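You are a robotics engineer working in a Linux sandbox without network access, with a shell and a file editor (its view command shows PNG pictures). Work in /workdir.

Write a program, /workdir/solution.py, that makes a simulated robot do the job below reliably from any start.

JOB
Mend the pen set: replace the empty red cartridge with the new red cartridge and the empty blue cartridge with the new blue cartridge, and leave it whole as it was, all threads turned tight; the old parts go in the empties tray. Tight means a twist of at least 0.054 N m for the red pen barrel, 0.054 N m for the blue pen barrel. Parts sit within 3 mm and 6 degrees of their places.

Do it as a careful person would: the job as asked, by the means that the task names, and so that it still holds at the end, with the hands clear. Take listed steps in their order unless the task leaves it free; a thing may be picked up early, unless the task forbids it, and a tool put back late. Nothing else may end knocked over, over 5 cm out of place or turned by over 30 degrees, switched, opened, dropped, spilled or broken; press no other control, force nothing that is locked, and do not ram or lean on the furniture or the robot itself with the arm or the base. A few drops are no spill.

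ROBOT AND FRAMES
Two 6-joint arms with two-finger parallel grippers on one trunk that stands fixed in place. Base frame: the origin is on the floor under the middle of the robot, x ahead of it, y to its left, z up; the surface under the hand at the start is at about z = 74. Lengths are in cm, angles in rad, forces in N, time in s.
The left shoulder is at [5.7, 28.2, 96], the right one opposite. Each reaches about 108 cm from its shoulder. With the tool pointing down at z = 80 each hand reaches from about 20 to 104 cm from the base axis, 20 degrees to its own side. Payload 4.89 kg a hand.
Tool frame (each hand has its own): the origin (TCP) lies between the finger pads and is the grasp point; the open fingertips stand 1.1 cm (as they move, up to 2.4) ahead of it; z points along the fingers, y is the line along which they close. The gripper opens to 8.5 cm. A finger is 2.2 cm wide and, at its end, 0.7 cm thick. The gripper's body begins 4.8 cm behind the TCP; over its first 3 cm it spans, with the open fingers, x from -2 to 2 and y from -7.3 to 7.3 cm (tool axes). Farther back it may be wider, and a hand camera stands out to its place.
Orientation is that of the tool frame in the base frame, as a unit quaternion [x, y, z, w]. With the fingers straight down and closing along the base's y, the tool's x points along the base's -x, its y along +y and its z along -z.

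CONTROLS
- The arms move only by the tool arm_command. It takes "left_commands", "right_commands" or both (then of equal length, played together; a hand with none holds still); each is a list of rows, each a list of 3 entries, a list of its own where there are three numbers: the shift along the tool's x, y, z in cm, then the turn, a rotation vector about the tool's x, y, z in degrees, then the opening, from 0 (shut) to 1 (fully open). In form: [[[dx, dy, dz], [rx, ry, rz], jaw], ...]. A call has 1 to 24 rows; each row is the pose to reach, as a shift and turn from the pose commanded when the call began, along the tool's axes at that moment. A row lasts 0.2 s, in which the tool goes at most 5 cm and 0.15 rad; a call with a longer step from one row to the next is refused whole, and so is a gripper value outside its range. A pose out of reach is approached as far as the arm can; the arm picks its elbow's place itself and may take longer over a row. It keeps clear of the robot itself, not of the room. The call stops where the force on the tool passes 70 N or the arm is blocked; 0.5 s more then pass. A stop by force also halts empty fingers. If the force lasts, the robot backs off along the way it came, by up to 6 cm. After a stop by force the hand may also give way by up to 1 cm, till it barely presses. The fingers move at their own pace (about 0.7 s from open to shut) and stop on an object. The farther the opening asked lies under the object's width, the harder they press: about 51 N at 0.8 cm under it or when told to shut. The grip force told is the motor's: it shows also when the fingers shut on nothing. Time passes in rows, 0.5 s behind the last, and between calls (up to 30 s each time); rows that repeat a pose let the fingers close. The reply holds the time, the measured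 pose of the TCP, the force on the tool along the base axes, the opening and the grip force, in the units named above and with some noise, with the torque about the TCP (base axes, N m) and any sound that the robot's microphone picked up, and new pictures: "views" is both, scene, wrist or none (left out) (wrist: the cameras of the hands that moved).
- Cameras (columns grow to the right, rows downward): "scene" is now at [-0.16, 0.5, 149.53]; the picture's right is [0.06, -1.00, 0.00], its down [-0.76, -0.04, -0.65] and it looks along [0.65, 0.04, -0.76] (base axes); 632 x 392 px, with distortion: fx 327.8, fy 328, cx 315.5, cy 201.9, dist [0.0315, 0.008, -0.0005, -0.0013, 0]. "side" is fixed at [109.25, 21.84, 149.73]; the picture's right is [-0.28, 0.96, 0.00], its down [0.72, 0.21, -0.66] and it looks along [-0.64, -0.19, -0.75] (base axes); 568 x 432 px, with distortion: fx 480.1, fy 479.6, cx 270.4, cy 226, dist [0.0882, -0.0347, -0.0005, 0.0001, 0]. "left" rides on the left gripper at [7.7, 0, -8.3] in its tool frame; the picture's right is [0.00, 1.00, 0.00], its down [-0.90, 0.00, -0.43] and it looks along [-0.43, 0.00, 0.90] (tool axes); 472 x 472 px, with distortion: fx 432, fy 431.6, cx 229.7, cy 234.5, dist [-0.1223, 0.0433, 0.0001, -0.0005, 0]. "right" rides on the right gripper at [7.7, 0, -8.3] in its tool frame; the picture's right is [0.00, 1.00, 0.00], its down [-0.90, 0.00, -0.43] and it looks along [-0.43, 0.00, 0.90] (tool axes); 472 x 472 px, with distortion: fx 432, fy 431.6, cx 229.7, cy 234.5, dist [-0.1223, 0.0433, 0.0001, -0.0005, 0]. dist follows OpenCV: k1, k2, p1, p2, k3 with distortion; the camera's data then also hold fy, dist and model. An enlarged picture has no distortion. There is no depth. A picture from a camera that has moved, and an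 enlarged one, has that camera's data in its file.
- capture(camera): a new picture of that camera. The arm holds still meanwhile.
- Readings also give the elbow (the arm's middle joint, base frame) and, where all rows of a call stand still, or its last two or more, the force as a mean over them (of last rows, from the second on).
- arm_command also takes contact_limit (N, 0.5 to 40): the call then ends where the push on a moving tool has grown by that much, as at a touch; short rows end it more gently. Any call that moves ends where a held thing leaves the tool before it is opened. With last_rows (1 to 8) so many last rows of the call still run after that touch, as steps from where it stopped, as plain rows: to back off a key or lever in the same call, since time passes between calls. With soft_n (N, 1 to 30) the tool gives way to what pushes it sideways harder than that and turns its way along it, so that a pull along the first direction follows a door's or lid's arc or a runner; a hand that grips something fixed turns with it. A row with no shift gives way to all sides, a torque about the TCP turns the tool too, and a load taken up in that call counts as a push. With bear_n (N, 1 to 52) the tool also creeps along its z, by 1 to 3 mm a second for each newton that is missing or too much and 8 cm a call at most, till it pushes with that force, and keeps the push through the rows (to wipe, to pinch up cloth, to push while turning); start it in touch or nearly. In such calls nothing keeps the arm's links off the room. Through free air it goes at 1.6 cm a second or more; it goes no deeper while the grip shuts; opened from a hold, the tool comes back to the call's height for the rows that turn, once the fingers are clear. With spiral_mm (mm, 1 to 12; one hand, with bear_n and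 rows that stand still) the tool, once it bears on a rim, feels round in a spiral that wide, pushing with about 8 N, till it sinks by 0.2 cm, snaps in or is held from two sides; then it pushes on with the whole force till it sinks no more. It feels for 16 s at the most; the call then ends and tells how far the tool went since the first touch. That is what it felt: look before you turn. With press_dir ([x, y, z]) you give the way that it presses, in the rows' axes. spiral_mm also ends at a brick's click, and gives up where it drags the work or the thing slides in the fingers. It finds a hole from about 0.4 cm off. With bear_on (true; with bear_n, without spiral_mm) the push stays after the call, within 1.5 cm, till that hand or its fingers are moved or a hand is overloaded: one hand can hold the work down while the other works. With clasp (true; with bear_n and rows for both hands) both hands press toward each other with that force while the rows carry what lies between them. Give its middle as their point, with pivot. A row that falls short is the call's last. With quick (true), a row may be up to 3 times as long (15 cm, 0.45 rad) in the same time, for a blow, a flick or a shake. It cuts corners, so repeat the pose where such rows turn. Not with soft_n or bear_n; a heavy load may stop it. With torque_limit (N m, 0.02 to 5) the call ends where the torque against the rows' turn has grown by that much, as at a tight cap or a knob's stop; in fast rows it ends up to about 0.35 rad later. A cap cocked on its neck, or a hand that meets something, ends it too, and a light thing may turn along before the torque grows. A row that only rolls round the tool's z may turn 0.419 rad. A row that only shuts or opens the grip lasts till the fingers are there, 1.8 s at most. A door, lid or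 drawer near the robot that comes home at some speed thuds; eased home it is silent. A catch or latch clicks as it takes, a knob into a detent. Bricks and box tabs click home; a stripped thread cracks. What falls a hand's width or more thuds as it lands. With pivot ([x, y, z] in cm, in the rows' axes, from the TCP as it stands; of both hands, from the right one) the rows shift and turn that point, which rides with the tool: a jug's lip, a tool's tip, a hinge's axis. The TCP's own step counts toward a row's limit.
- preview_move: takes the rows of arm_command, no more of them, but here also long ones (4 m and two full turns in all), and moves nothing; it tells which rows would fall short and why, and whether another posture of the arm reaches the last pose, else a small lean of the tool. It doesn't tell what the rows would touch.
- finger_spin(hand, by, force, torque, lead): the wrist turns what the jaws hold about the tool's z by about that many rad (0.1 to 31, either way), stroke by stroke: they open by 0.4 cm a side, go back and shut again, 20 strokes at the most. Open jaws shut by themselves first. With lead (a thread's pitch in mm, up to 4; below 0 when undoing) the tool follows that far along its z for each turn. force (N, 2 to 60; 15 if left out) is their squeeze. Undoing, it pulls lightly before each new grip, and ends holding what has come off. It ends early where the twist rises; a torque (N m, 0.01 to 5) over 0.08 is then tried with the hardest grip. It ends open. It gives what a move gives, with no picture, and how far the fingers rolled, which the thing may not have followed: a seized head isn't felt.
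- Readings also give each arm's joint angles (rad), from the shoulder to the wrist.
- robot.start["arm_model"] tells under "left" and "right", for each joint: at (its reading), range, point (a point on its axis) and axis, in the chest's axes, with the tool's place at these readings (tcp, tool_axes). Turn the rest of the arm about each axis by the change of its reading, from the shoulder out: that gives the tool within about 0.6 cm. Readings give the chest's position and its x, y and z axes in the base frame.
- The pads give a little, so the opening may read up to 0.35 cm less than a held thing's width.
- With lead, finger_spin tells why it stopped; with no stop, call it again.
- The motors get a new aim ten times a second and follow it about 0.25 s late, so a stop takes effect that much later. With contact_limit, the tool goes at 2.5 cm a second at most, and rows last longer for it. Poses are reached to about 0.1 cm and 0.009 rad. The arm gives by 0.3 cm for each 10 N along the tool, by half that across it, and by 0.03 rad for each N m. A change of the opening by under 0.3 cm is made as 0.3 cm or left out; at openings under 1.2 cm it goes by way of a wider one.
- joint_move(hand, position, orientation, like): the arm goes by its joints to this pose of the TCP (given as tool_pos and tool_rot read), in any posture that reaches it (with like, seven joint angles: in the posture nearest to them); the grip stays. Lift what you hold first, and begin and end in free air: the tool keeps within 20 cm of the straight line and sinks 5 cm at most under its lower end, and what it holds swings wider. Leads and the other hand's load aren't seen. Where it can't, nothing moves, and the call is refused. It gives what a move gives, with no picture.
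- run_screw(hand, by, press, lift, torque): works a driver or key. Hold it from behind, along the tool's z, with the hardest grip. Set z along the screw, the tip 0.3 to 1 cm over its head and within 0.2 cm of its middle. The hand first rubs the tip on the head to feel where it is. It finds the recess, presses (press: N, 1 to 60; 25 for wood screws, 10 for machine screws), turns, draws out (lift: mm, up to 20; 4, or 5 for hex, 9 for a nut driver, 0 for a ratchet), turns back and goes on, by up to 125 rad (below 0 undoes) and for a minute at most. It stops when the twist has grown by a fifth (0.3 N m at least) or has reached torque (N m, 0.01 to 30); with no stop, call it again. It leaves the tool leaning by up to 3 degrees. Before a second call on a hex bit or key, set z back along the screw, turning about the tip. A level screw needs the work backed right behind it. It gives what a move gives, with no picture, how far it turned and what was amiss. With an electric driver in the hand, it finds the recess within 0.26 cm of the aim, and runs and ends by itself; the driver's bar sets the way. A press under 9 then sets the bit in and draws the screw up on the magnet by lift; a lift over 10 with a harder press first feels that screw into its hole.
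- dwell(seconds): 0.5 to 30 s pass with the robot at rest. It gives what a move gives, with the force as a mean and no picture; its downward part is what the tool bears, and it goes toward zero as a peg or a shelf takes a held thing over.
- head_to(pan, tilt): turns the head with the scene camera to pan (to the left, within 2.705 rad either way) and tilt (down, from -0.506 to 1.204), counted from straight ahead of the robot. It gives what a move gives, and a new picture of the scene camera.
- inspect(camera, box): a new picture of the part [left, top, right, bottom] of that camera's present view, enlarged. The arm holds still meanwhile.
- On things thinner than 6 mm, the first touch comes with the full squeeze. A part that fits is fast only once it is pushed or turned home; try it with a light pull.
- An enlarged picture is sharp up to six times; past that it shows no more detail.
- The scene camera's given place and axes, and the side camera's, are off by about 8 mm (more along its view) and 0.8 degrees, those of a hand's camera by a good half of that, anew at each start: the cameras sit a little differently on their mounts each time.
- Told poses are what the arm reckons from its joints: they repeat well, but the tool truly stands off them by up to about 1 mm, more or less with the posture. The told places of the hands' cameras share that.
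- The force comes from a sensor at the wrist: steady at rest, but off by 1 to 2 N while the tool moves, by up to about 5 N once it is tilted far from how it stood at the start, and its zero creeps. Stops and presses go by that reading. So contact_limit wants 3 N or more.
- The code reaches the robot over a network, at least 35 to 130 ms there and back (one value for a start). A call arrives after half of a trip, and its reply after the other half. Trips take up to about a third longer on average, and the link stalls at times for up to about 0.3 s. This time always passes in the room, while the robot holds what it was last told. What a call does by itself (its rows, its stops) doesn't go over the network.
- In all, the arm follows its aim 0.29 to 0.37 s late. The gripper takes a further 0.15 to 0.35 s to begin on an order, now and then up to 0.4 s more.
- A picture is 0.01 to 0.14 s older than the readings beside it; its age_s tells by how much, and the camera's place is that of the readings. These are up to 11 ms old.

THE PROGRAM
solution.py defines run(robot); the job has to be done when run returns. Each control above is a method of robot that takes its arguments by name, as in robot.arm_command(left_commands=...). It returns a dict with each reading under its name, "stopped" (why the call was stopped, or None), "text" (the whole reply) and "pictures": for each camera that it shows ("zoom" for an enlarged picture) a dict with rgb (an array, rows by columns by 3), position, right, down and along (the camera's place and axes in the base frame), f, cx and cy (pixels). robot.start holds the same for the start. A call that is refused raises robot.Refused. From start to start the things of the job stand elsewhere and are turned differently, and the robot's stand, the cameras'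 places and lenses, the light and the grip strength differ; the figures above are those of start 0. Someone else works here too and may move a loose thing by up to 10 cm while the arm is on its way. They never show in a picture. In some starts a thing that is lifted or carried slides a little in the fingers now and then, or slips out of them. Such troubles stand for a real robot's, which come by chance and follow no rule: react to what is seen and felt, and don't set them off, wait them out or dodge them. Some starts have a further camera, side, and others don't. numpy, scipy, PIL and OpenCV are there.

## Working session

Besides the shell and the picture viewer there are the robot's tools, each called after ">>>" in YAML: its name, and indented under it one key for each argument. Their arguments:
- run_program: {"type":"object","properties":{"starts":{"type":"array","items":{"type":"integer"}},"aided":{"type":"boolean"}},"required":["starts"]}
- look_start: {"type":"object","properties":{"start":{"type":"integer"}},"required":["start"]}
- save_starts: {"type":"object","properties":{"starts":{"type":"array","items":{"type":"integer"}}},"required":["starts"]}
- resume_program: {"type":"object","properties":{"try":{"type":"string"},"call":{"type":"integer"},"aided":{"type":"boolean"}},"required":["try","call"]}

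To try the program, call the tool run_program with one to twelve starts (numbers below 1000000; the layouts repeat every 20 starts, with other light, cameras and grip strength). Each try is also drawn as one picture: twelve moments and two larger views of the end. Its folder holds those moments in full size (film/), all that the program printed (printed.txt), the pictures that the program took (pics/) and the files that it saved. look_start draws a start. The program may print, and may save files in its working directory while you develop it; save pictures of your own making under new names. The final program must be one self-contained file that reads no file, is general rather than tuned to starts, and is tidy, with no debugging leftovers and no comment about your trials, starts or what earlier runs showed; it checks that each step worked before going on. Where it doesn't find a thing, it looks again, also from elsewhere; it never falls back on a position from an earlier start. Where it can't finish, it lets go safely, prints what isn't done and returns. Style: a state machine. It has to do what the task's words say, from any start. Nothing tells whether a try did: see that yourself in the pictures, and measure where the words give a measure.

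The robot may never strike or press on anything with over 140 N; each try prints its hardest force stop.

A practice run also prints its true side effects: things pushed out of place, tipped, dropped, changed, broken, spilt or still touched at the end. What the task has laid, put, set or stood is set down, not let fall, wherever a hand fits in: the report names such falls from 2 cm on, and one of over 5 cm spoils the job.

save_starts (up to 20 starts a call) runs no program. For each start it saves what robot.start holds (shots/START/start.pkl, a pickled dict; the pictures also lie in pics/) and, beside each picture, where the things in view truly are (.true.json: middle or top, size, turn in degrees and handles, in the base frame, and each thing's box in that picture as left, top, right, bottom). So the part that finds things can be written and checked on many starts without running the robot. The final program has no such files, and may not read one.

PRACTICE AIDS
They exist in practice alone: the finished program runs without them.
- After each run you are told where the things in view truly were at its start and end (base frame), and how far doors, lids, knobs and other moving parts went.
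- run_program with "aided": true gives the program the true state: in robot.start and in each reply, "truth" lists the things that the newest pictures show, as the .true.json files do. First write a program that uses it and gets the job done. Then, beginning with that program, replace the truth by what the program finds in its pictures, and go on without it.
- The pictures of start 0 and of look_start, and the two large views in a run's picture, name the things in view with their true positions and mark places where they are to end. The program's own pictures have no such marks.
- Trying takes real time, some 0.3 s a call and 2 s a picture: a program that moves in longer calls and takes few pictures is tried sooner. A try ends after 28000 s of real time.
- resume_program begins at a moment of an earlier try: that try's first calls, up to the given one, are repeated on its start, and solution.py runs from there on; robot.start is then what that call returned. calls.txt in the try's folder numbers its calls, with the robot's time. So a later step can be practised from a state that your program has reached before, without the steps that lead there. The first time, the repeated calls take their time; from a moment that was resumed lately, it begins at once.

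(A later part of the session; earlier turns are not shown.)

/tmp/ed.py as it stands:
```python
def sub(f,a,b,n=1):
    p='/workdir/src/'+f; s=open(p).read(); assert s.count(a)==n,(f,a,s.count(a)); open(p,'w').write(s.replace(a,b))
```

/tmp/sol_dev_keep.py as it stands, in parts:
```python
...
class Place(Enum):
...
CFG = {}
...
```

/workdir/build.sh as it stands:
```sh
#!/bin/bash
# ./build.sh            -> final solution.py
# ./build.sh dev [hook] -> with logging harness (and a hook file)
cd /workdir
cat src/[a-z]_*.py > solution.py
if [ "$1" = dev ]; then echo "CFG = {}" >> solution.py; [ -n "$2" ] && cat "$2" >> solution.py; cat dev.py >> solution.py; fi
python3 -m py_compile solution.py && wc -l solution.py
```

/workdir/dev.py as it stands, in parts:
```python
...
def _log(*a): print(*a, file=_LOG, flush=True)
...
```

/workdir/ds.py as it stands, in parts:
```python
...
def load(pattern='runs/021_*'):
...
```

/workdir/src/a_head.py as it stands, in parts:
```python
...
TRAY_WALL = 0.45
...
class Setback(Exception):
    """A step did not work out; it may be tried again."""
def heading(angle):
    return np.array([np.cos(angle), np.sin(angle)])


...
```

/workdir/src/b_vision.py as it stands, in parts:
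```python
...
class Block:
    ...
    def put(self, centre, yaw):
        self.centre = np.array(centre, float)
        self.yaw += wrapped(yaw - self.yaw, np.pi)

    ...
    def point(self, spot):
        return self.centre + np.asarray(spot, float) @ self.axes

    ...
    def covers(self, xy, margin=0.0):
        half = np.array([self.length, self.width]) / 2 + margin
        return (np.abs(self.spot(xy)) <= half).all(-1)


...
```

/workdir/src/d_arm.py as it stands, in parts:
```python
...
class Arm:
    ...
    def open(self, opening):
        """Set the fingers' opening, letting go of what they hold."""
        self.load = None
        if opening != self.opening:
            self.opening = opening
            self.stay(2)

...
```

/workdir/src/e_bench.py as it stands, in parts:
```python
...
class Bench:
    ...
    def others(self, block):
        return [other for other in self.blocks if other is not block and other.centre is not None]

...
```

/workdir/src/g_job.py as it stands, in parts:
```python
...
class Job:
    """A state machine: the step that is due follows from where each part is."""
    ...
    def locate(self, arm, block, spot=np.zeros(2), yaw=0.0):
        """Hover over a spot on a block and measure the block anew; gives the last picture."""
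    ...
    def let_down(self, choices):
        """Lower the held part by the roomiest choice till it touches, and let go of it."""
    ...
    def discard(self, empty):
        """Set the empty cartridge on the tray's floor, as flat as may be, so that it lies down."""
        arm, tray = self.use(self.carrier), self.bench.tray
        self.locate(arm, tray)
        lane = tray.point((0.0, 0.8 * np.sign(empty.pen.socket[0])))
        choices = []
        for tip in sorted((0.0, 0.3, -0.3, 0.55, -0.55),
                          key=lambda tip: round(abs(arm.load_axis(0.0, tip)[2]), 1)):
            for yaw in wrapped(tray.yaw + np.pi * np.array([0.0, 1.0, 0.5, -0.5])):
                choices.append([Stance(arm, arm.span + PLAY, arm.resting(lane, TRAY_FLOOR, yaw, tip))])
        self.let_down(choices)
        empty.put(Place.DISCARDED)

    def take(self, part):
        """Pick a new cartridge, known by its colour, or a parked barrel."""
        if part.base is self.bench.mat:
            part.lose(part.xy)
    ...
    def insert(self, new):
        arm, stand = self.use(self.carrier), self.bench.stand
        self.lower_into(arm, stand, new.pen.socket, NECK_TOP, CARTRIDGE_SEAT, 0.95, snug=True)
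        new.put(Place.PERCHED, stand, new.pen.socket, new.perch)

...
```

```bash
cd /workdir; ls runs | tail -15; cat short.py
```

```text
023_start1
024_start1
025_start1
026_start100
026_start102
026_start103
026_start104
026_start105
026_start109
026_start110
026_start111
026_start113
026_start114
026_start115
026_start117
import re,sys
for l in sys.stdin:
    l=l.rstrip().replace('0.0, ','0,').replace('-0,','0,').replace(', ',',').replace('d[0,0,0.0] r[0,0,0.0]','.').replace("'",'').replace(' the force on the tool changed by as much as was asked','').replace('stopped in ','')
    l=re.sub(r'\((left|right) hand\):','',l)
    print(l[:int(sys.argv[1]) if len(sys.argv)>1 else 130])
```

```bash
cd /workdir && cat > /tmp/e2.py <<'EOF'
import sys; sys.path.insert(0,'/tmp')
from ed import sub
sub('g_job.py','''        self.let_down(choices)
        empty.put(Place.DISCARDED)
''','''        self.let_down(choices)
        self.locate(arm, tray, yaw=arm.aim.yaw)
        if not tray.covers(empty.last_seen, -TRAY_WALL):
            raise Setback("the tray is not where the cartridge was set down")
        empty.put(Place.DISCARDED)
''')
EOF
python3 /tmp/e2.py
cat > h_move.py <<'EOF'
def hook(job, spy):
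    """Emulates a mover by making the belief stale: before a look, or just after it."""
    global inked
    rng = np.random.default_rng(int(1000 * abs(spy.start['right_tool_pos'][0]) + 77 * abs(spy.start['left_tool_pos'][1])) + CFG.get('seed', 0))
    b = job.bench
    picks = rng.choice(20, 4, replace=False)
    plan = {int(k): ('before' if i else 'after') for i, k in enumerate(picks)}
    _log('PLAN', plan)
    n = [0]; last = [np.zeros(2)]
    def stale(block, turn):
        grid = np.array(list(product(np.linspace(-.5, .5, 9) * block.length, np.linspace(-.5, .5, 7) * block.width)))
        for k in range(400):
            d = rng.uniform(6 - k / 100, 10) * heading(rng.uniform(0, 6.3)); t = replace(block, centre=block.centre + d, yaw=block.yaw + rng.uniform(-turn, turn))
            P = t.point(grid)
            if b.mat.covers(P).all() and not any(o.covers(P, 1.0).any() for o in b.others(block)):
                block.centre, block.yaw = t.centre, t.yaw; _log(f'   MOVE {block.name} by {np.round(d, 1)}'); return d
        _log('   MOVE none'); return np.zeros(2)
    loc = Job.locate
    def _l(self, arm, block, spot=np.zeros(2), yaw=0.0):
        kind = plan.get(n[0]); n[0] += 1; last[0] = np.zeros(2)
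        if kind == 'before': _log('   (before)'); stale(block, 0.3)
        v = loc(self, arm, block, spot, yaw)
        if kind == 'after': _log('   (after)'); last[0] = stale(block, 0.0)
        return v
    Job.locate = _l
    ik = inked
    inked = lambda view, part, xy, foot: ik(view, part, xy - last[0], foot)
EOF
./build.sh dev h_move.py; grep -c LOC runs/026_start114/log.txt; grep -E '^==|LOC' runs/026_start114/log.txt | head -80 | cut -c1-70 | grep -c LOC
```

```text
1723 solution.py
30
30
```

>>> run_program:
  starts: [126,136,139,121,127,128,132,138,135,123]
  aided: true

```text
start 126: the program ran to its end; ended at 693 s after 381 calls; force stops 0; side effects: none; picture: runs/027_start126/film.png
truly, at the start (base frame, cm): pen stand middle [65.8, 4.5, 77.3], turned -110.0 degrees; red nib section middle [67.3, 8.5, 79.3], turned -110.0 degrees; red cartridge middle [66.0, -22.0, 77.1], turned -92.0 degrees; red pen barrel middle [67.3, 8.5, 84.2], turned -110.0 degrees; blue nib section middle [64.4, 0.6, 79.3], turned -110.0 degrees; blue cartridge middle [70.6, -14.2, 77.1], turned -92.0 degrees; blue pen barrel middle [64.4, 0.6, 84.2], turned -110.0 degrees; empties tray top [65.2, 22.5, 75.2], turned -92.0 degrees; black cartridge middle [66.1, -18.0, 77.1], turned -92.0 degrees; green cartridge middle [66.2, -14.0, 77.1], turned -92.0 degrees; empties tray middle [65.2, 22.5, 76.0], turned -92.0 degrees; cartridge holder middle [68.3, -18.1, 75.6], turned -92.0 degrees; barrel rest middle [75.2, 22.2, 76.2], turned -92.0 degrees; teal work mat middle [68.0, 2.4, 74.4], turned -92.0 degrees
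truly, at the end (base frame, cm): pen stand middle [68.1, 1.0, 77.3], turned -131.0 degrees; red nib section middle [70.8, 4.2, 79.2], turned -131.0 degrees; red cartridge middle [70.8, 4.2, 81.9], turned -147.0 degrees; red pen barrel middle [70.8, 4.2, 84.2], turned 116.0 degrees; blue nib section middle [65.3, -2.2, 79.2], turned -131.0 degrees; blue cartridge middle [65.3, -2.2, 82.0], turned -134.0 degrees; blue pen barrel middle [65.3, -2.2, 84.2], turned 105.0 degrees; empty blue cartridge middle [65.2, 23.3, 75.6], turned -103.0 degrees; empties tray top [65.3, 22.5, 75.2], turned -92.0 degrees; black cartridge middle [66.2, -18.2, 77.1], turned -92.0 degrees; cartridge holder middle [68.4, -18.3, 75.6], turned -92.0 degrees; green cartridge middle [66.3, -14.2, 77.1], turned -92.0 degrees; empties tray middle [65.3, 22.5, 76.0], turned -92.0 degrees; mounting board middle [70.0, -68.0, 90.1], turned -90.0 degrees; barrel rest middle [75.2, 22.2, 76.2], turned -92.0 degrees
UNSCREW (red barrel): the red barrel is not between the fingers
Both pens are mended.

start 136: the program ran to its end; ended at 729 s after 371 calls; force stops 0; side effects: none; picture: runs/027_start136/film.png
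truly, at the start (base frame, cm): pen stand middle [66.9, -11.4, 77.3], turned -97.0 degrees; red nib section middle [67.4, -7.3, 79.3], turned -97.0 degrees; red cartridge middle [62.4, -32.9, 77.1], turned -90.0 degrees; red pen barrel middle [67.4, -7.3, 84.2], turned -97.0 degrees; blue nib section middle [66.3, -15.6, 79.3], turned -97.0 degrees; blue cartridge middle [66.8, -24.9, 77.1], turned -90.0 degrees; blue pen barrel middle [66.3, -15.6, 84.2], turned -97.0 degrees; empties tray top [60.1, 11.6, 75.2], turned -90.0 degrees; empties tray middle [60.1, 11.6, 76.0], turned -90.0 degrees; black cartridge middle [62.4, -28.9, 77.1], turned -90.0 degrees; green cartridge middle [62.4, -24.9, 77.1], turned -90.0 degrees; barrel rest middle [70.1, 11.6, 76.2], turned -90.0 degrees; cartridge holder middle [64.6, -28.9, 75.6], turned -90.0 degrees; teal work mat middle [63.6, -8.4, 74.4], turned -90.0 degrees; tester pen leaflet middle [90.2, -6.6, 87.3], turned -93.0 degrees
truly, at the end (base frame, cm): pen stand middle [66.7, -11.6, 77.3], turned -96.0 degrees; red nib section middle [67.1, -7.4, 79.3], turned -96.0 degrees; red cartridge middle [67.1, -7.4, 82.1], turned -91.0 degrees; red pen barrel middle [67.1, -7.4, 84.2], turned 144.0 degrees; blue nib section middle [66.3, -15.7, 79.3], turned -96.0 degrees; blue cartridge middle [66.3, -15.7, 81.9], turned -90.0 degrees; blue pen barrel middle [66.3, -15.7, 84.2], turned 146.0 degrees; empty red cartridge middle [59.4, 12.0, 75.6], turned 88.0 degrees; empty blue cartridge middle [61.3, 10.5, 75.6], turned -87.0 degrees; empties tray top [60.2, 11.5, 75.2], turned -90.0 degrees; black cartridge middle [62.3, -29.0, 77.1], turned -90.0 degrees; green cartridge middle [62.4, -25.0, 77.1], turned -90.0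 degrees; cartridge holder middle [64.5, -29.1, 75.6], turned -90.0 degrees; empties tray middle [60.2, 11.5, 76.0], turned -90.0 degrees; mounting board middle [65.0, -78.0, 90.1], turned -90.0 degrees; barrel rest middle [70.2, 11.9, 76.2], turned -90.0 degrees
TAKE (blue barrel): the blue barrel does not show in its place
Both pens are mended.

start 139: the program ran to its end; ended at 918 s after 491 calls; force stops 0; side effects: none; picture: runs/027_start139/film.png
truly, at the start (base frame, cm): pen stand middle [75.1, -8.2, 77.3], turned -86.0 degrees; red nib section middle [74.9, -4.1, 79.3], turned -86.0 degrees; red cartridge middle [71.9, -35.4, 77.1], turned -91.0 degrees; red pen barrel middle [74.9, -4.1, 84.2], turned -86.0 degrees; blue nib section middle [75.4, -12.4, 79.3], turned -86.0 degrees; blue cartridge middle [76.4, -27.4, 77.1], turned -91.0 degrees; blue pen barrel middle [75.4, -12.4, 84.2], turned -86.0 degrees; empties tray top [70.1, 9.1, 75.2], turned -91.0 degrees; black cartridge middle [71.9, -31.4, 77.1], turned -91.0 degrees; green cartridge middle [72.0, -27.4, 77.1], turned -91.0 degrees; cartridge holder middle [74.1, -31.4, 75.6], turned -91.0 degrees; empties tray middle [70.1, 9.1, 76.0], turned -91.0 degrees; barrel rest middle [80.1, 9.0, 76.2], turned -91.0 degrees; teal work mat middle [73.4, -10.9, 74.4], turned -91.0 degrees
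truly, at the end (base frame, cm): pen stand middle [75.2, -8.4, 77.3], turned -87.0 degrees; red nib section middle [74.9, -4.2, 79.3], turned -87.0 degrees; red cartridge middle [74.9, -4.2, 82.0], turned 150.0 degrees; red pen barrel middle [74.9, -4.2, 84.2], turned 160.0 degrees; blue nib section middle [75.4, -12.6, 79.3], turned -87.0 degrees; blue cartridge middle [75.4, -12.6, 81.9], turned -93.0 degrees; blue pen barrel middle [75.4, -12.6, 84.2], turned 156.0 degrees; empties tray top [70.2, 9.1, 75.2], turned -91.0 degrees; black cartridge middle [71.7, -31.4, 77.1], turned -91.0 degrees; cartridge holder middle [73.9, -31.5, 75.6], turned -91.0 degrees; green cartridge middle [71.7, -27.4, 77.1], turned -91.0 degrees; mounting board middle [75.0, -78.0, 90.1], turned -90.0 degrees; empties tray middle [70.2, 9.1, 76.0], turned -91.0 degrees; barrel rest middle [80.3, 9.0, 76.2], turned -91.0 degrees
INSERT (new red cartridge): the new red cartridge slipped from the fingers
RECOVER (new red cartridge): the right hand did not get where it should
Both pens are mended.

start 121: the program ran to its end; ended at 701 s after 397 calls; force stops 0; side effects: none; picture: runs/027_start121/film.png
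truly, at the start (base frame, cm): pen stand middle [61.3, -2.6, 77.3], turned -99.0 degrees; red nib section middle [61.9, 1.6, 79.3], turned -99.0 degrees; red cartridge middle [62.4, -26.3, 77.1], turned -90.0 degrees; red pen barrel middle [61.9, 1.6, 84.2], turned -99.0 degrees; blue nib section middle [60.6, -6.7, 79.3], turned -99.0 degrees; blue cartridge middle [66.8, -18.2, 77.1], turned -90.0 degrees; blue pen barrel middle [60.6, -6.7, 84.2], turned -99.0 degrees; empties tray top [60.1, 18.2, 75.2], turned -90.0 degrees; empties tray middle [60.1, 18.2, 76.0], turned -90.0 degrees; black cartridge middle [62.4, -22.3, 77.1], turned -90.0 degrees; green cartridge middle [62.4, -18.3, 77.1], turned -90.0 degrees; barrel rest middle [70.1, 18.3, 76.2], turned -90.0 degrees; cartridge holder middle [64.6, -22.2, 75.6], turned -90.0 degrees; teal work mat middle [63.6, -1.7, 74.4], turned -90.0 degrees
truly, at the end (base frame, cm): pen stand middle [61.3, -2.5, 77.3], turned -99.0 degrees; red nib section middle [62.0, 1.6, 79.3], turned -99.0 degrees; red cartridge middle [62.0, 1.6, 82.0], turned -89.0 degrees; red pen barrel middle [62.0, 1.6, 84.2], turned 148.0 degrees; blue nib section middle [60.7, -6.7, 79.3], turned -99.0 degrees; blue cartridge middle [60.7, -6.7, 81.9], turned -90.0 degrees; blue pen barrel middle [60.7, -6.7, 84.2], turned 146.0 degrees; empty red cartridge middle [59.4, 19.0, 75.6], turned -89.0 degrees; empties tray top [60.1, 18.3, 75.2], turned -90.0 degrees; black cartridge middle [62.5, -22.1, 77.1], turned -90.0 degrees; green cartridge middle [62.5, -18.1, 77.1], turned -90.0 degrees; cartridge holder middle [64.7, -22.1, 75.6], turned -90.0 degrees; empties tray middle [60.1, 18.3, 76.0], turned -90.0 degrees; mounting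 board middle [65.0, -73.0, 90.1], turned -90.0 degrees; barrel rest middle [70.1, 18.3, 76.2], turned -90.0 degrees
DISCARD (empty red cartridge): the tray is not where the cartridge was set down
Both pens are mended.

start 127: the program ran to its end; ended at 646 s after 341 calls; force stops 0; side effects: none; picture: runs/027_start127/film.png
truly, at the start (base frame, cm): pen stand middle [71.9, 0.6, 77.3], turned -92.0 degrees; red nib section middle [72.0, 4.8, 79.3], turned -92.0 degrees; red cartridge middle [66.9, -21.1, 77.1], turned -89.0 degrees; red pen barrel middle [72.0, 4.8, 84.2], turned -92.0 degrees; blue nib section middle [71.7, -3.6, 79.3], turned -92.0 degrees; blue cartridge middle [71.2, -13.0, 77.1], turned -89.0 degrees; blue pen barrel middle [71.7, -3.6, 84.2], turned -92.0 degrees; empties tray top [63.9, 23.4, 75.2], turned -89.0 degrees; empties tray middle [63.9, 23.4, 76.0], turned -89.0 degrees; barrel rest middle [73.9, 23.5, 76.2], turned -89.0 degrees; teal work mat middle [67.7, 3.4, 74.4], turned -89.0 degrees; mounting board middle [70.0, -63.0, 90.1], turned -90.0 degrees; black cartridge middle [66.8, -17.1, 77.1], turned -89.0 degrees; cartridge holder middle [69.0, -17.0, 75.6], turned -89.0 degrees; green cartridge middle [66.8, -13.1, 77.1], turned -89.0 degrees; glue tin middle [90.0, -63.0, 90.9], turned 180.0 degrees
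truly, at the end (base frame, cm): pen stand middle [72.0, 0.5, 77.3], turned -92.0 degrees; red nib section middle [72.2, 4.7, 79.3], turned -92.0 degrees; red cartridge middle [72.2, 4.7, 81.9], turned -89.0 degrees; red pen barrel middle [72.2, 4.7, 84.2], turned 156.0 degrees; blue nib section middle [71.9, -3.7, 79.3], turned -92.0 degrees; blue cartridge middle [71.9, -3.7, 82.0], turned -87.0 degrees; blue pen barrel middle [71.9, -3.7, 84.2], turned 160.0 degrees; empty blue cartridge middle [63.8, 21.7, 75.6], turned 85.0 degrees; empties tray top [64.0, 23.4, 75.2], turned -89.0 degrees; black cartridge middle [66.9, -17.0, 77.1], turned -88.0 degrees; green cartridge middle [66.8, -13.0, 77.1], turned -88.0 degrees; cartridge holder middle [69.2, -16.9, 75.6], turned -88.0 degrees; mounting board middle [70.0, -63.0, 90.1], turned -90.0 degrees; empties tray middle [64.0, 23.4, 76.0], turned -89.0 degrees; barrel rest middle [73.9, 23.5, 76.2], turned -89.0 degrees
PULL (empty red cartridge): the fingertips did not land on the stand
Both pens are mended.

start 128: the program ran to its end; ended at 637 s after 339 calls; force stops 0; side effects: none; picture: runs/027_start128/film.png
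truly, at the start (base frame, cm): pen stand middle [68.8, 11.1, 77.3], turned -90.0 degrees; red nib section middle [68.8, 15.3, 79.3], turned -90.0 degrees; red cartridge middle [62.7, -16.6, 77.1], turned -89.0 degrees; red pen barrel middle [68.8, 15.3, 84.2], turned -90.0 degrees; blue nib section middle [68.8, 6.9, 79.3], turned -90.0 degrees; blue cartridge middle [67.0, -8.5, 77.1], turned -89.0 degrees; blue pen barrel middle [68.8, 6.9, 84.2], turned -90.0 degrees; empties tray top [56.7, 6.7, 75.2], turned -166.0 degrees; black cartridge middle [62.6, -12.6, 77.1], turned -89.0 degrees; green cartridge middle [62.6, -8.6, 77.1], turned -89.0 degrees; cartridge holder middle [64.8, -12.5, 75.6], turned -89.0 degrees; barrel rest middle [69.8, 28.0, 76.2], turned -89.0 degrees; empties tray middle [56.7, 6.7, 76.0], turned -166.0 degrees; teal work mat middle [63.6, 8.0, 74.4], turned -89.0 degrees; tester pen leaflet middle [90.3, 12.9, 87.3], turned -89.0 degrees
truly, at the end (base frame, cm): pen stand middle [68.9, 11.1, 77.3], turned -91.0 degrees; red nib section middle [69.0, 15.3, 79.3], turned -91.0 degrees; red cartridge middle [69.0, 15.3, 82.0], turned -88.0 degrees; red pen barrel middle [69.0, 15.3, 84.2], turned 158.0 degrees; blue nib section middle [68.9, 6.9, 79.3], turned -91.0 degrees; blue cartridge middle [68.9, 6.9, 82.0], turned -89.0 degrees; blue pen barrel middle [68.9, 6.9, 84.2], turned 156.0 degrees; empty red cartridge middle [58.0, 8.1, 75.6], turned -164.0 degrees; empty blue cartridge middle [55.3, 6.3, 75.6], turned -2.0 degrees; empties tray top [56.7, 6.7, 75.2], turned -166.0 degrees; black cartridge middle [62.7, -12.6, 77.1], turned -89.0 degrees; mounting board middle [65.0, -58.0, 90.1], turned -90.0 degrees; green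 cartridge middle [62.6, -8.7, 77.1], turned -89.0 degrees; cartridge holder middle [64.9, -12.6, 75.6], turned -89.0 degrees; barrel rest middle [69.9, 28.0, 76.2], turned -89.0 degrees
UNSCREW (red barrel): the fingers met something beside the red barrel
Both pens are mended.

start 132: the program ran to its end; ended at 777 s after 410 calls; force stops 0; side effects: none; picture: runs/027_start132/film.png
truly, at the start (base frame, cm): pen stand middle [77.6, -8.2, 77.3], turned -93.0 degrees; red nib section middle [77.8, -4.0, 79.3], turned -93.0 degrees; red cartridge middle [71.8, -30.7, 77.1], turned -89.0 degrees; red pen barrel middle [77.8, -4.0, 84.2], turned -93.0 degrees; blue cartridge middle [76.0, -22.6, 77.1], turned -89.0 degrees; blue pen barrel middle [77.4, -12.4, 84.2], turned -93.0 degrees; empties tray top [68.4, 13.7, 75.2], turned -89.0 degrees; empties tray middle [68.4, 13.7, 76.0], turned -89.0 degrees; black cartridge middle [71.7, -26.7, 77.1], turned -89.0 degrees; green cartridge middle [71.6, -22.7, 77.1], turned -89.0 degrees; barrel rest middle [78.4, 13.9, 76.2], turned -89.0 degrees; cartridge holder middle [73.9, -26.7, 75.6], turned -89.0 degrees; teal work mat middle [72.4, -6.2, 74.4], turned -89.0 degrees
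truly, at the end (base frame, cm): pen stand middle [77.9, -8.3, 77.3], turned -93.0 degrees; red nib section middle [78.1, -4.1, 79.3], turned -93.0 degrees; red cartridge middle [78.1, -4.1, 82.0], turned -87.0 degrees; red pen barrel middle [78.1, -4.1, 84.2], turned 151.0 degrees; blue nib section middle [77.7, -12.5, 79.3], turned -93.0 degrees; blue cartridge middle [77.7, -12.5, 82.0], turned -86.0 degrees; blue pen barrel middle [77.7, -12.5, 84.2], turned 150.0 degrees; empty blue cartridge middle [68.9, 15.6, 75.6], turned 92.0 degrees; empties tray top [68.5, 13.6, 75.2], turned -89.0 degrees; black cartridge middle [71.8, -27.1, 77.1], turned -89.0 degrees; green cartridge middle [71.7, -23.1, 77.1], turned -90.0 degrees; cartridge holder middle [74.0, -27.0, 75.6], turned -89.0 degrees; empties tray middle [68.5, 13.6, 76.0], turned -89.0 degrees; mounting board middle [75.0, -78.0, 90.1], turned -90.0 degrees; barrel rest middle [78.5, 13.9, 76.2], turned -89.0 degrees
MOUNT (red barrel): the red barrel did not go into its place
Both pens are mended.

start 138: the program ran to its end; ended at 750 s after 410 calls; force stops 0; side effects: none; picture: runs/027_start138/film.png
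truly, at the start (base frame, cm): pen stand middle [64.3, -4.8, 77.3], turned -64.0 degrees; red nib section middle [62.4, -1.1, 79.3], turned -64.0 degrees; red cartridge middle [62.3, -32.3, 77.1], turned -91.0 degrees; red pen barrel middle [62.4, -1.1, 84.2], turned -64.0 degrees; blue nib section middle [66.2, -8.6, 79.3], turned -64.0 degrees; blue cartridge middle [66.8, -24.3, 77.1], turned -91.0 degrees; blue pen barrel middle [66.2, -8.6, 84.2], turned -64.0 degrees; empties tray top [60.5, 12.2, 75.2], turned -91.0 degrees; black cartridge middle [62.4, -28.3, 77.1], turned -91.0 degrees; green cartridge middle [62.4, -24.3, 77.1], turned -91.0 degrees; cartridge holder middle [64.6, -28.3, 75.6], turned -91.0 degrees; teal work mat middle [63.8, -7.8, 74.4], turned -91.0 degrees; empties tray middle [60.5, 12.2, 76.0], turned -91.0 degrees; barrel rest middle [70.5, 12.1, 76.2], turned -91.0 degrees; tester pen leaflet middle [90.1, -7.6, 87.3], turned -90.0 degrees
truly, at the end (base frame, cm): pen stand middle [64.5, -4.8, 77.3], turned -63.0 degrees; red nib section middle [62.6, -1.0, 79.3], turned -63.0 degrees; red cartridge middle [62.6, -1.0, 81.9], turned -90.0 degrees; red pen barrel middle [62.6, -1.0, 84.2], turned 179.0 degrees; blue nib section middle [66.4, -8.5, 79.3], turned -63.0 degrees; blue cartridge middle [66.4, -8.5, 81.9], turned -91.0 degrees; blue pen barrel middle [66.4, -8.5, 84.2], turned -177.0 degrees; empty red cartridge middle [59.7, 12.3, 75.6], turned 88.0 degrees; empty blue cartridge middle [61.8, 8.0, 75.6], turned -89.0 degrees; empties tray top [60.6, 12.3, 75.2], turned -91.0 degrees; black cartridge middle [62.4, -28.3, 77.1], turned -91.0 degrees; green cartridge middle [62.5, -24.3, 77.1], turned -91.0 degrees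; cartridge holder middle [64.6, -28.3, 75.6], turned -91.0 degrees; empties tray middle [60.6, 12.3, 76.0], turned -91.0 degrees; mounting board middle [65.0, -78.0, 90.1], turned -90.0 degrees; barrel rest middle [70.6, 12.4, 76.2], turned -91.0 degrees
TAKE (red barrel): the red barrel is not between the fingers
Both pens are mended.

start 135: the program ran to its end; ended at 685 s after 381 calls; force stops 0; side effects: none; picture: runs/027_start135/film.png
truly, at the start (base frame, cm): pen stand middle [64.0, 7.6, 77.3], turned -115.0 degrees; red nib section middle [65.8, 11.4, 79.3], turned -115.0 degrees; red cartridge middle [66.7, -16.3, 77.1], turned -90.0 degrees; red pen barrel middle [65.8, 11.4, 84.2], turned -115.0 degrees; blue nib section middle [62.3, 3.8, 79.3], turned -115.0 degrees; blue cartridge middle [71.2, -8.3, 77.1], turned -90.0 degrees; blue pen barrel middle [62.3, 3.8, 84.2], turned -115.0 degrees; empties tray top [64.8, 28.2, 75.2], turned -90.0 degrees; empties tray middle [64.8, 28.2, 76.0], turned -90.0 degrees; barrel rest middle [74.8, 28.1, 76.2], turned -90.0 degrees; black cartridge middle [66.8, -12.3, 77.1], turned -90.0 degrees; green cartridge middle [66.8, -8.3, 77.1], turned -90.0 degrees; cartridge holder middle [69.0, -12.3, 75.6], turned -90.0 degrees; teal work mat middle [68.1, 8.2, 74.4], turned -90.0 degrees
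truly, at the end (base frame, cm): pen stand middle [64.2, 7.6, 77.3], turned -115.0 degrees; red nib section middle [66.0, 11.4, 79.3], turned -115.0 degrees; red cartridge middle [66.0, 11.4, 82.0], turned -49.0 degrees; red pen barrel middle [66.0, 11.4, 84.2], turned 134.0 degrees; blue nib section middle [62.4, 3.8, 79.3], turned -115.0 degrees; blue cartridge middle [62.5, 3.8, 82.0], turned -89.0 degrees; blue pen barrel middle [62.4, 3.8, 84.2], turned 134.0 degrees; empty blue cartridge middle [65.7, 27.7, 75.6], turned -1.0 degrees; empties tray top [64.9, 27.8, 75.2], turned -90.0 degrees; black cartridge middle [66.9, -12.4, 77.1], turned -89.0 degrees; green cartridge middle [66.9, -8.4, 77.1], turned -89.0 degrees; cartridge holder middle [69.1, -12.4, 75.6], turned -89.0 degrees; empties tray middle [64.9, 27.8, 76.0], turned -90.0 degrees; mounting board middle [70.0, -63.0, 90.1], turned -90.0 degrees; barrel rest middle [74.8, 28.1, 76.2], turned -90.0 degrees
DISCARD (empty blue cartridge): the tray is not where the cartridge was set down
Both pens are mended.

start 123: the program ran to its end; ended at 727 s after 406 calls; force stops 0; side effects: none; picture: runs/027_start123/film.png
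truly, at the start (base frame, cm): pen stand middle [78.1, 5.3, 77.3], turned -101.0 degrees; red nib section middle [78.9, 9.4, 79.3], turned -101.0 degrees; red cartridge middle [71.9, -16.5, 77.1], turned -90.0 degrees; red pen barrel middle [78.9, 9.4, 84.2], turned -101.0 degrees; blue nib section middle [77.3, 1.2, 79.3], turned -101.0 degrees; blue cartridge middle [76.3, -8.5, 77.1], turned -90.0 degrees; blue pen barrel middle [77.3, 1.2, 84.2], turned -101.0 degrees; empties tray top [65.9, 6.4, 75.2], turned -95.0 degrees; black cartridge middle [71.9, -12.5, 77.1], turned -90.0 degrees; green cartridge middle [71.9, -8.5, 77.1], turned -90.0 degrees; cartridge holder middle [74.1, -12.5, 75.6], turned -90.0 degrees; empties tray middle [65.9, 6.4, 76.0], turned -95.0 degrees; teal work mat middle [73.0, 8.0, 74.4], turned -90.0 degrees; barrel rest middle [79.4, 28.0, 76.2], turned -90.0 degrees
truly, at the end (base frame, cm): pen stand middle [78.2, 5.4, 77.3], turned -101.0 degrees; red nib section middle [79.0, 9.5, 79.3], turned -101.0 degrees; red cartridge middle [79.0, 9.5, 82.0], turned -90.0 degrees; red pen barrel middle [79.0, 9.5, 84.2], turned 154.0 degrees; blue nib section middle [77.4, 1.2, 79.3], turned -101.0 degrees; blue cartridge middle [77.4, 1.2, 81.9], turned -93.0 degrees; blue pen barrel middle [77.4, 1.2, 84.2], turned 148.0 degrees; empties tray top [66.0, 6.5, 75.2], turned -95.0 degrees; black cartridge middle [72.0, -12.5, 77.1], turned -89.0 degrees; green cartridge middle [71.9, -8.6, 77.1], turned -89.0 degrees; cartridge holder middle [74.1, -12.5, 75.6], turned -89.0 degrees; mounting board middle [75.0, -63.0, 90.1], turned -90.0 degrees; barrel rest middle [79.5, 28.0, 76.2], turned -90.0 degrees
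PULL (empty red cartridge): the empty red cartridge is not between the fingers
MOUNT (red barrel): the red barrel slipped from the fingers
Both pens are mended.
```

View /workdir/runs/027_start138/film.png

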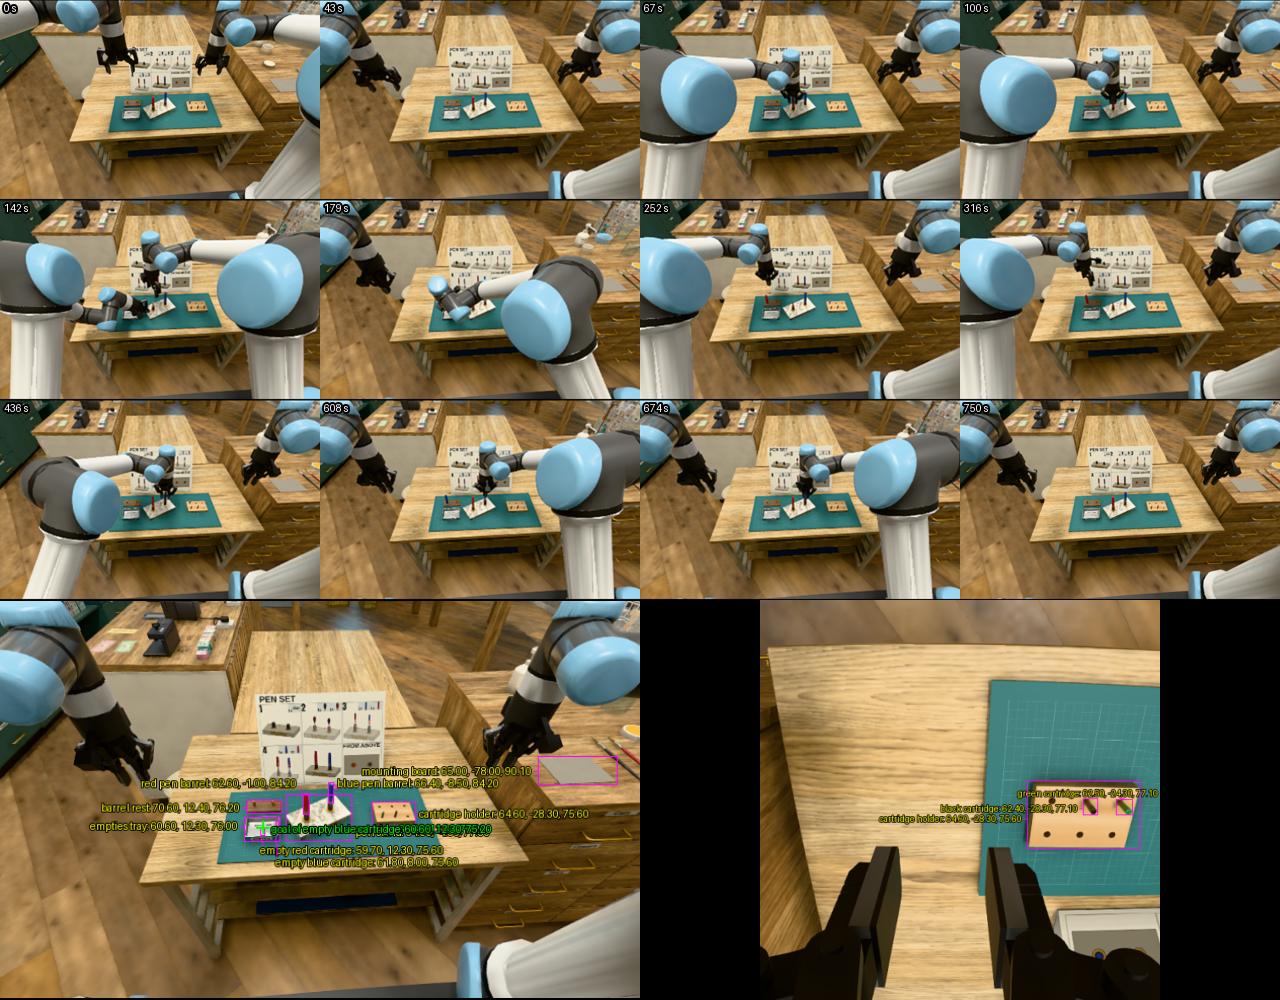

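```bash
cd /workdir && ls runs/027_start138 runs/027_start138/film; for s in 126 136 139 121 127 128 132 138 135 123; do echo "--- $s"; grep -E 'PLAN|MOVE|before\)|after\)|^!!|FIND' runs/027_start$s/log.txt | cut -c1-150 | tr '\n' '|' | sed 's/   //g'; echo; done
```

```text
runs/027_start138:
calls.txt
data.pkl
film
film.png
log.txt
pics
printed.txt
solution.py

runs/027_start138/film:
00_0s.png
01_43s.png
02_67s.png
03_100s.png
04_142s.png
05_179s.png
06_252s.png
07_316s.png
08_436s.png
09_608s.png
10_674s.png
11_750s.png
--- 126
PLAN {0: 'after', 3: 'before', 13: 'before', 15: 'before'}|(after)|MOVE pen stand by [ 4.8 -5.4]|!! Setback the red barrel is not between the fingers|FIND red barrel reach 15.0 fit 1.43 mid [67.33  8.46 84.28] slope 0 way -44 (1s) TRUE ([67.3, 8.5, 84.2], 0, 48)|FIND red barrel reach 5.0 fit 1.64 mid [67.35  8.49 84.31] slope 0 way 173 (1s) TRUE ([67.3, 8.5, 84.2], 0, 65)|(before)|MOVE pen stand by [ 0.7 -6.3]|(before)|MOVE pen stand by [ 6.6 -6.2]|(before)|MOVE pen stand by [ 7.5 -2.3]|
--- 136
PLAN {13: 'after', 17: 'before', 10: 'before', 12: 'before'}|(before)|MOVE pen stand by [-0.5  5.9]|(before)|MOVE pen stand by [3.6 5.7]|(after)|MOVE barrel rest by [ 0.4 -6.8]|(before)|MOVE empties tray by [7.5 5.9]|!! Setback the blue barrel does not show in its place|FIND blue barrel reach 15.0 fit 1.57 mid [70.59  7.62 79.29] slope 1 way 113 (1s) TRUE ([70.6, 7.7, 79.2], 0, 308)|FIND blue barrel reach 5.0 fit 1.57 mid [70.53  7.67 79.22] slope 0 way -33 (1s) TRUE ([70.6, 7.7, 79.2], 0, 325)|
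--- 139
PLAN {9: 'after', 4: 'before', 13: 'before', 15: 'before'}|(before)|MOVE empties tray by [-4.9  5.5]|!! Setback the new red cartridge slipped from the fingers|FIND new red cartridge reach 15.0 fit 1.60 mid [ 72.9  -13.73  77.41] slope 90 way 106 (1s) TRUE ([73.1, -13.6, 77.4], 90, 117)|(after)|MOVE pen stand by [-0.5 -6.3]|FIND new red cartridge reach 5.0 fit 1.77 mid [ 72.91 -13.67  77.41] slope 90 way 106 (1s) TRUE ([73.1, -13.6, 77.4], 90, 134)|!! Setback the right hand did not get where it should|FIND new red cartridge reach 15.0 fit 1.55 mid [ 72.92 -13.71  77.41] slope 90 way 107 (1s) TRUE ([73.1, -13.6, 77.4], 90, 157)|FIND new red cartridge reach 5.0 fit 1.79 mid [ 72.91 -13.69  77.41] slope 90 way 106 (1s) TRUE ([73.1, -13.6, 77.4], 90, 174)|FIND new red cartridge reach 15.0 fit 1.81 mid [ 63.95 -14.775.16] slope 90 way 90 (1s) TRUE ([64.1, -14.6, 75.2], 90, 197)|FIND new red cartridge reach 5.0 fit 1.94 mid [ 63.95 -14.71  75.16] slope 90 way 90 (1s) TRUE ([64.1, -14.6, 75.2], 90, 213)|FIND new red cartridge reach 15.0 fit 1.41 mid [ 64.15 -14.86  76.72] slope 1 way -159 (2s) TRUE ([64.3, -14.8, 76.7], 0, 235)|FIND new red cartridge reach 5.0 fit 1.52 mid [ 64.16 -14.84  76.67] slope 2 way -159 (1s) TRUE ([64.3, -14.8, 76.7], 0, 251)|(before)|MOVE pen stand by [-6.8 -1.6]|(before)|MOVE pen stand by [-4.1 -5.6]|
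--- 121
PLAN {4: 'after', 10: 'before', 15: 'before', 6: 'before'}|(after)|MOVE empties tray by [-6.2  5.8]|!! Setback the tray is not where the cartridge was set down|(before)|MOVE empties tray by [-5.6  3.9]|FIND empty red cartridge reach 15.0 fit 1.94 mid [51.93 24.07 75.16] slope 90 way -180 (2s) TRUE ([52.0, 24.1, 75.2], 90, 111)|FIND empty red cartridge reach 5.0 fit 1.97 mid [51.96 24.07 75.16] slope 90 way -180 (1s) TRUE ([52.0, 24.1, 75.2], 90, 128)|(before)|MOVE cartridge holder by [-9.1 -0.2]|(before)|MOVE pen stand by [5.6 2.3]|
--- 127
PLAN {2: 'after', 0: 'before', 3: 'before', 8: 'before'}|(before)|MOVE pen stand by [-7.6  4.3]|(after)|MOVE pen stand by [3.7 4.9]|!! Setback the fingertips did not land on the stand|(before)|MOVE pen stand by [-5.  -4.2]|(before)|MOVE pen stand by [-9.1 -0.5]|
--- 128
PLAN {0: 'after', 7: 'before', 5: 'before', 6: 'before'}|(after)|MOVE pen stand by [ 0.3 -7.1]|!! Setback the fingers met something beside the red barrel|(before)|MOVE empties tray by [-2.8.2]|(before)|MOVE empties tray by [ 1.  -8.3]|(before)|MOVE cartridge holder by [-5.5  8.3]|
--- 132
PLAN {10: 'after', 9: 'before', 13: 'before', 14: 'before'}|(before)|MOVE barrel rest by [2.3 5.5]|(after)|MOVE pen stand by [-3.5  5.9]|!! Setback the red barrel did not go into its place|FIND red barrel reach 15.0 fit 1.82 mid [63.55  1.26 78.59] slope 0 way 153 (1s) TRUE ([63.4, 1.2, 78.4], 0, 167)|FIND red barrel reach 5.0 fit 1.83 mid [63.53  1.27 78.52] slope 0 way 154 (1s) TRUE ([63.4, 1.2, 78.4], 0, 183)|(before)|MOVE pen stand by [-6.3 -1.1]|(before)|MOVE pen stand by [3.1 5.2]|FIND blue barrel reach 15.0 fit 1.39 mid [65.72 -8.67 78.44] slope 0 way 9 (1s) TRUE ([65.7, -8.6, 78.4], 0, 352)|FIND blue barrel reach 5.0 fit 1.54 mid [65.69 -8.65 78.44] slope 0 way -161 (1s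) TRUE ([65.7, -8.6, 78.4], 0, 368)|
--- 138
PLAN {9: 'after', 18: 'before', 4: 'before', 1: 'before'}|(before)|MOVE barrel rest by [ 2.8 -9. ]|(before)|MOVE empties tray by [-6.3  0.4]|(after)|MOVE barrel rest by [ 3.1 -7.8]|!! Setback the red barrel is not between the fingers|FIND red barrel reach 15.0 fit 1.65 mid [70.59 15.3  79.28] slope 0 way -51 (1s) TRUE ([70.6, 15.3, 79.2], 0, 156)|FIND red barrel reach 5.0 fit 1.75 mid [70.59 15.33 79.31] slope 0 way 171 (1s) TRUE ([70.6, 15.3, 79.2], 0, 173)|(before)|MOVE empties tray by [-3.6  5.6]|
--- 135
PLAN {16: 'after', 15: 'before', 8: 'before', 1: 'before'}|(before)|MOVE barrel rest by [1.1 7.1]|(before)|MOVE pen stand by [ 6.9 -0.4]|(before)|MOVE pen stand by [7.5 3.3]|(after)|MOVE empties tray by [-3.6.2]|!! Setback the tray is not where the cartridge was set down|FIND empty blue cartridge reach 15.0 fit 1.87 mid [64.14 34.47 75.16] slope 90 way 3 (2s) TRUE ([64.1, 34.5, 75.2], 90, 260)|FIND empty blue cartridge reach 5.0 fit 1.90 mid [64.14 34.49 75.16] slope 90 way 2 (1s) TRUE ([64.1, 34.5, 75.2], 90, 277)|
--- 123
PLAN {3: 'after', 9: 'before', 18: 'before', 19: 'before'}|(after)|MOVE pen stand by [1.  5.8]|!! Setback the empty red cartridge is not between the fingers|(before)|MOVE cartridge holder by [-7.2 -4.3]|!! Setback the red barrel slipped from the fingers|FIND red barrel reach 15.0 fit 1.82 mid [79.3  17.02 78.55] slope 0 way -153 (1s) TRUE ([79.4, 17.1, 78.4], 0, 184)|FIND red barrel reach 5.0 fit 1.83 mid [79.3  17.03 78.56] slope 0 way 158 (1s) TRUE ([79.4, 17.1, 78.4], 0, 203)|(before)|MOVE pen stand by [1.6 6.1]|(before)|MOVE pen stand by [-0.7  6.4]|
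```

```bash
cd /workdir && cat > /tmp/tr.py <<'EOF'
import pickle,sys,numpy as np
from PIL import Image
d=pickle.load(open(sys.argv[1]+'/data.pkl','rb'))
last={}
for p in d['pics']:
    for t in p['truth']:
        if any(k in t['name'] for k in sys.argv[2].split(',')):
            v=(tuple(t['centre']),t.get('yaw'),t.get('tilt'))
            if last.get(t['name']) is None or np.abs(np.array(v[0])-last[t['name']][0]).max()>0.25: print(p['n'],p['cam'],t['name'],v); last[t['name']]=v
EOF
python3 /tmp/tr.py runs/027_start138 empty; echo; python3 /tmp/tr.py runs/027_start126 'pen stand'; awk '/DISCARD empty blue/,/== TAKE/' runs/027_start138/log.txt | python3 short.py 130
```

```text
63 left empty red cartridge ((62.4, -1.0, 82.0), -64.0, 0)
84 right empty red cartridge ((55.0, 13.1, 82.5), -178.0, 0)
86 right empty red cartridge ((55.0, 13.1, 105.5), -178.0, 0)
88 right empty red cartridge ((61.0, 12.1, 90.5), -178.0, 0)
95 right empty red cartridge ((59.7, 12.3, 75.6), 88.0, 90)
264 right empty blue cartridge ((66.2, -8.5, 82.0), -63.0, 0)
285 left empty blue cartridge ((57.3, 17.9, 82.7), 21.0, 1)
287 left empty blue cartridge ((57.3, 17.9, 105.7), 21.0, 1)
289 left empty blue cartridge ((60.8, 12.3, 90.6), 21.0, 1)
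295 left empty blue cartridge ((61.7, 8.0, 75.6), -88.0, 90)

1 scene pen stand ((65.8, 4.5, 77.3), -110.0, 0)
224 left pen stand ((67.9, 1.0, 77.3), -131.0, 0)
== DISCARD empty blue cartridge (call 281,t 537,real 782)
   (before)
   MOVE empties tray by [-3.6  5.6]
  #282 t539 L n3 d[0,0,-8.25] r[0,0,0.0]  -> [66.45,-8.44,94.09] F[-0.7,-0.3,-1.3] Tz-0.01 w0.72/52
  #283 t543 L n12 d[27.3,-5.64,-0.0] r[0,0,-83.0]  -> [57.26,17.94,94.12] F[-0.3,-0.1,-0.5] Tz0.01 w0.72/53
  #284 t544 L n3 d[0,0,9.25] r[0,0,-0.0]  -> [57.27,17.91,84.87] F[-0.7,0.1,0.0] Tz0.03 w0.72/52
  #285 capture {camera: left}
  #286 t546 L n6 d[0,0,-23.0] r[0,0,0.0]  -> [57.23,17.9,107.92] F[-0.4,-0.2,-0.8] Tz0.0 w0.72/52
  #287 capture {camera: left}
  #288 t548 L n5 d[-3.5,-5.5,15.0] r[0,0,-0.0]  -> [60.76,12.35,92.87] F[-0.6,0.3,0.0] Tz0.01 w0.72/52
  #289 capture {camera: left}
   LOC empties tray err [-0.02 -0.02] yaw 0.3
   CHOICE 3/20 open 1.7 at [62.5 12.3 79. ] yaw -0.01 lean [ 0.55 -0.01]
  #290 t550 L n5 d[-1.9,-0.14,10.98] r[0,32.0,1.0]  -> [62.64,12.19,81.89] F[0.1,0.1,0.6] Tz0.03 w0.72/52
  #291 t553 L n24 d[-2.46,0,4.02] r[0,0,0.0] {contact_limit: 4.0} -> [62.61,12.2,79.49] F[0.7,-0.2,2.8] Tz0.0 w0.72/52  STOP row 1
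  #292 t555 L n2 .  -> [62.61,12.2,79.5] F[0.55,0.13,1.45] Tz0.02 w1.68/0
  #293 t557 L n9 d[6.97,-0.03,-11.34] r[0,0,0.0]  -> [62.66,12.18,92.83] F[0.4,0.7,-0.3] Tz0.03 w1.68/0
  #294 t559 L n5 d[1.73,0.07,1.06] r[0,-32.0,0.0]  -> [60.59,12.33,92.83] F[-0.8,0.6,0.0] Tz0.0 w1.68/0
  #295 capture {camera: left}
   LOC empties tray err [-0.02  0.  ] yaw 0.5
== TAKE new blue cartridge (call 295,t 559,real 813)
```

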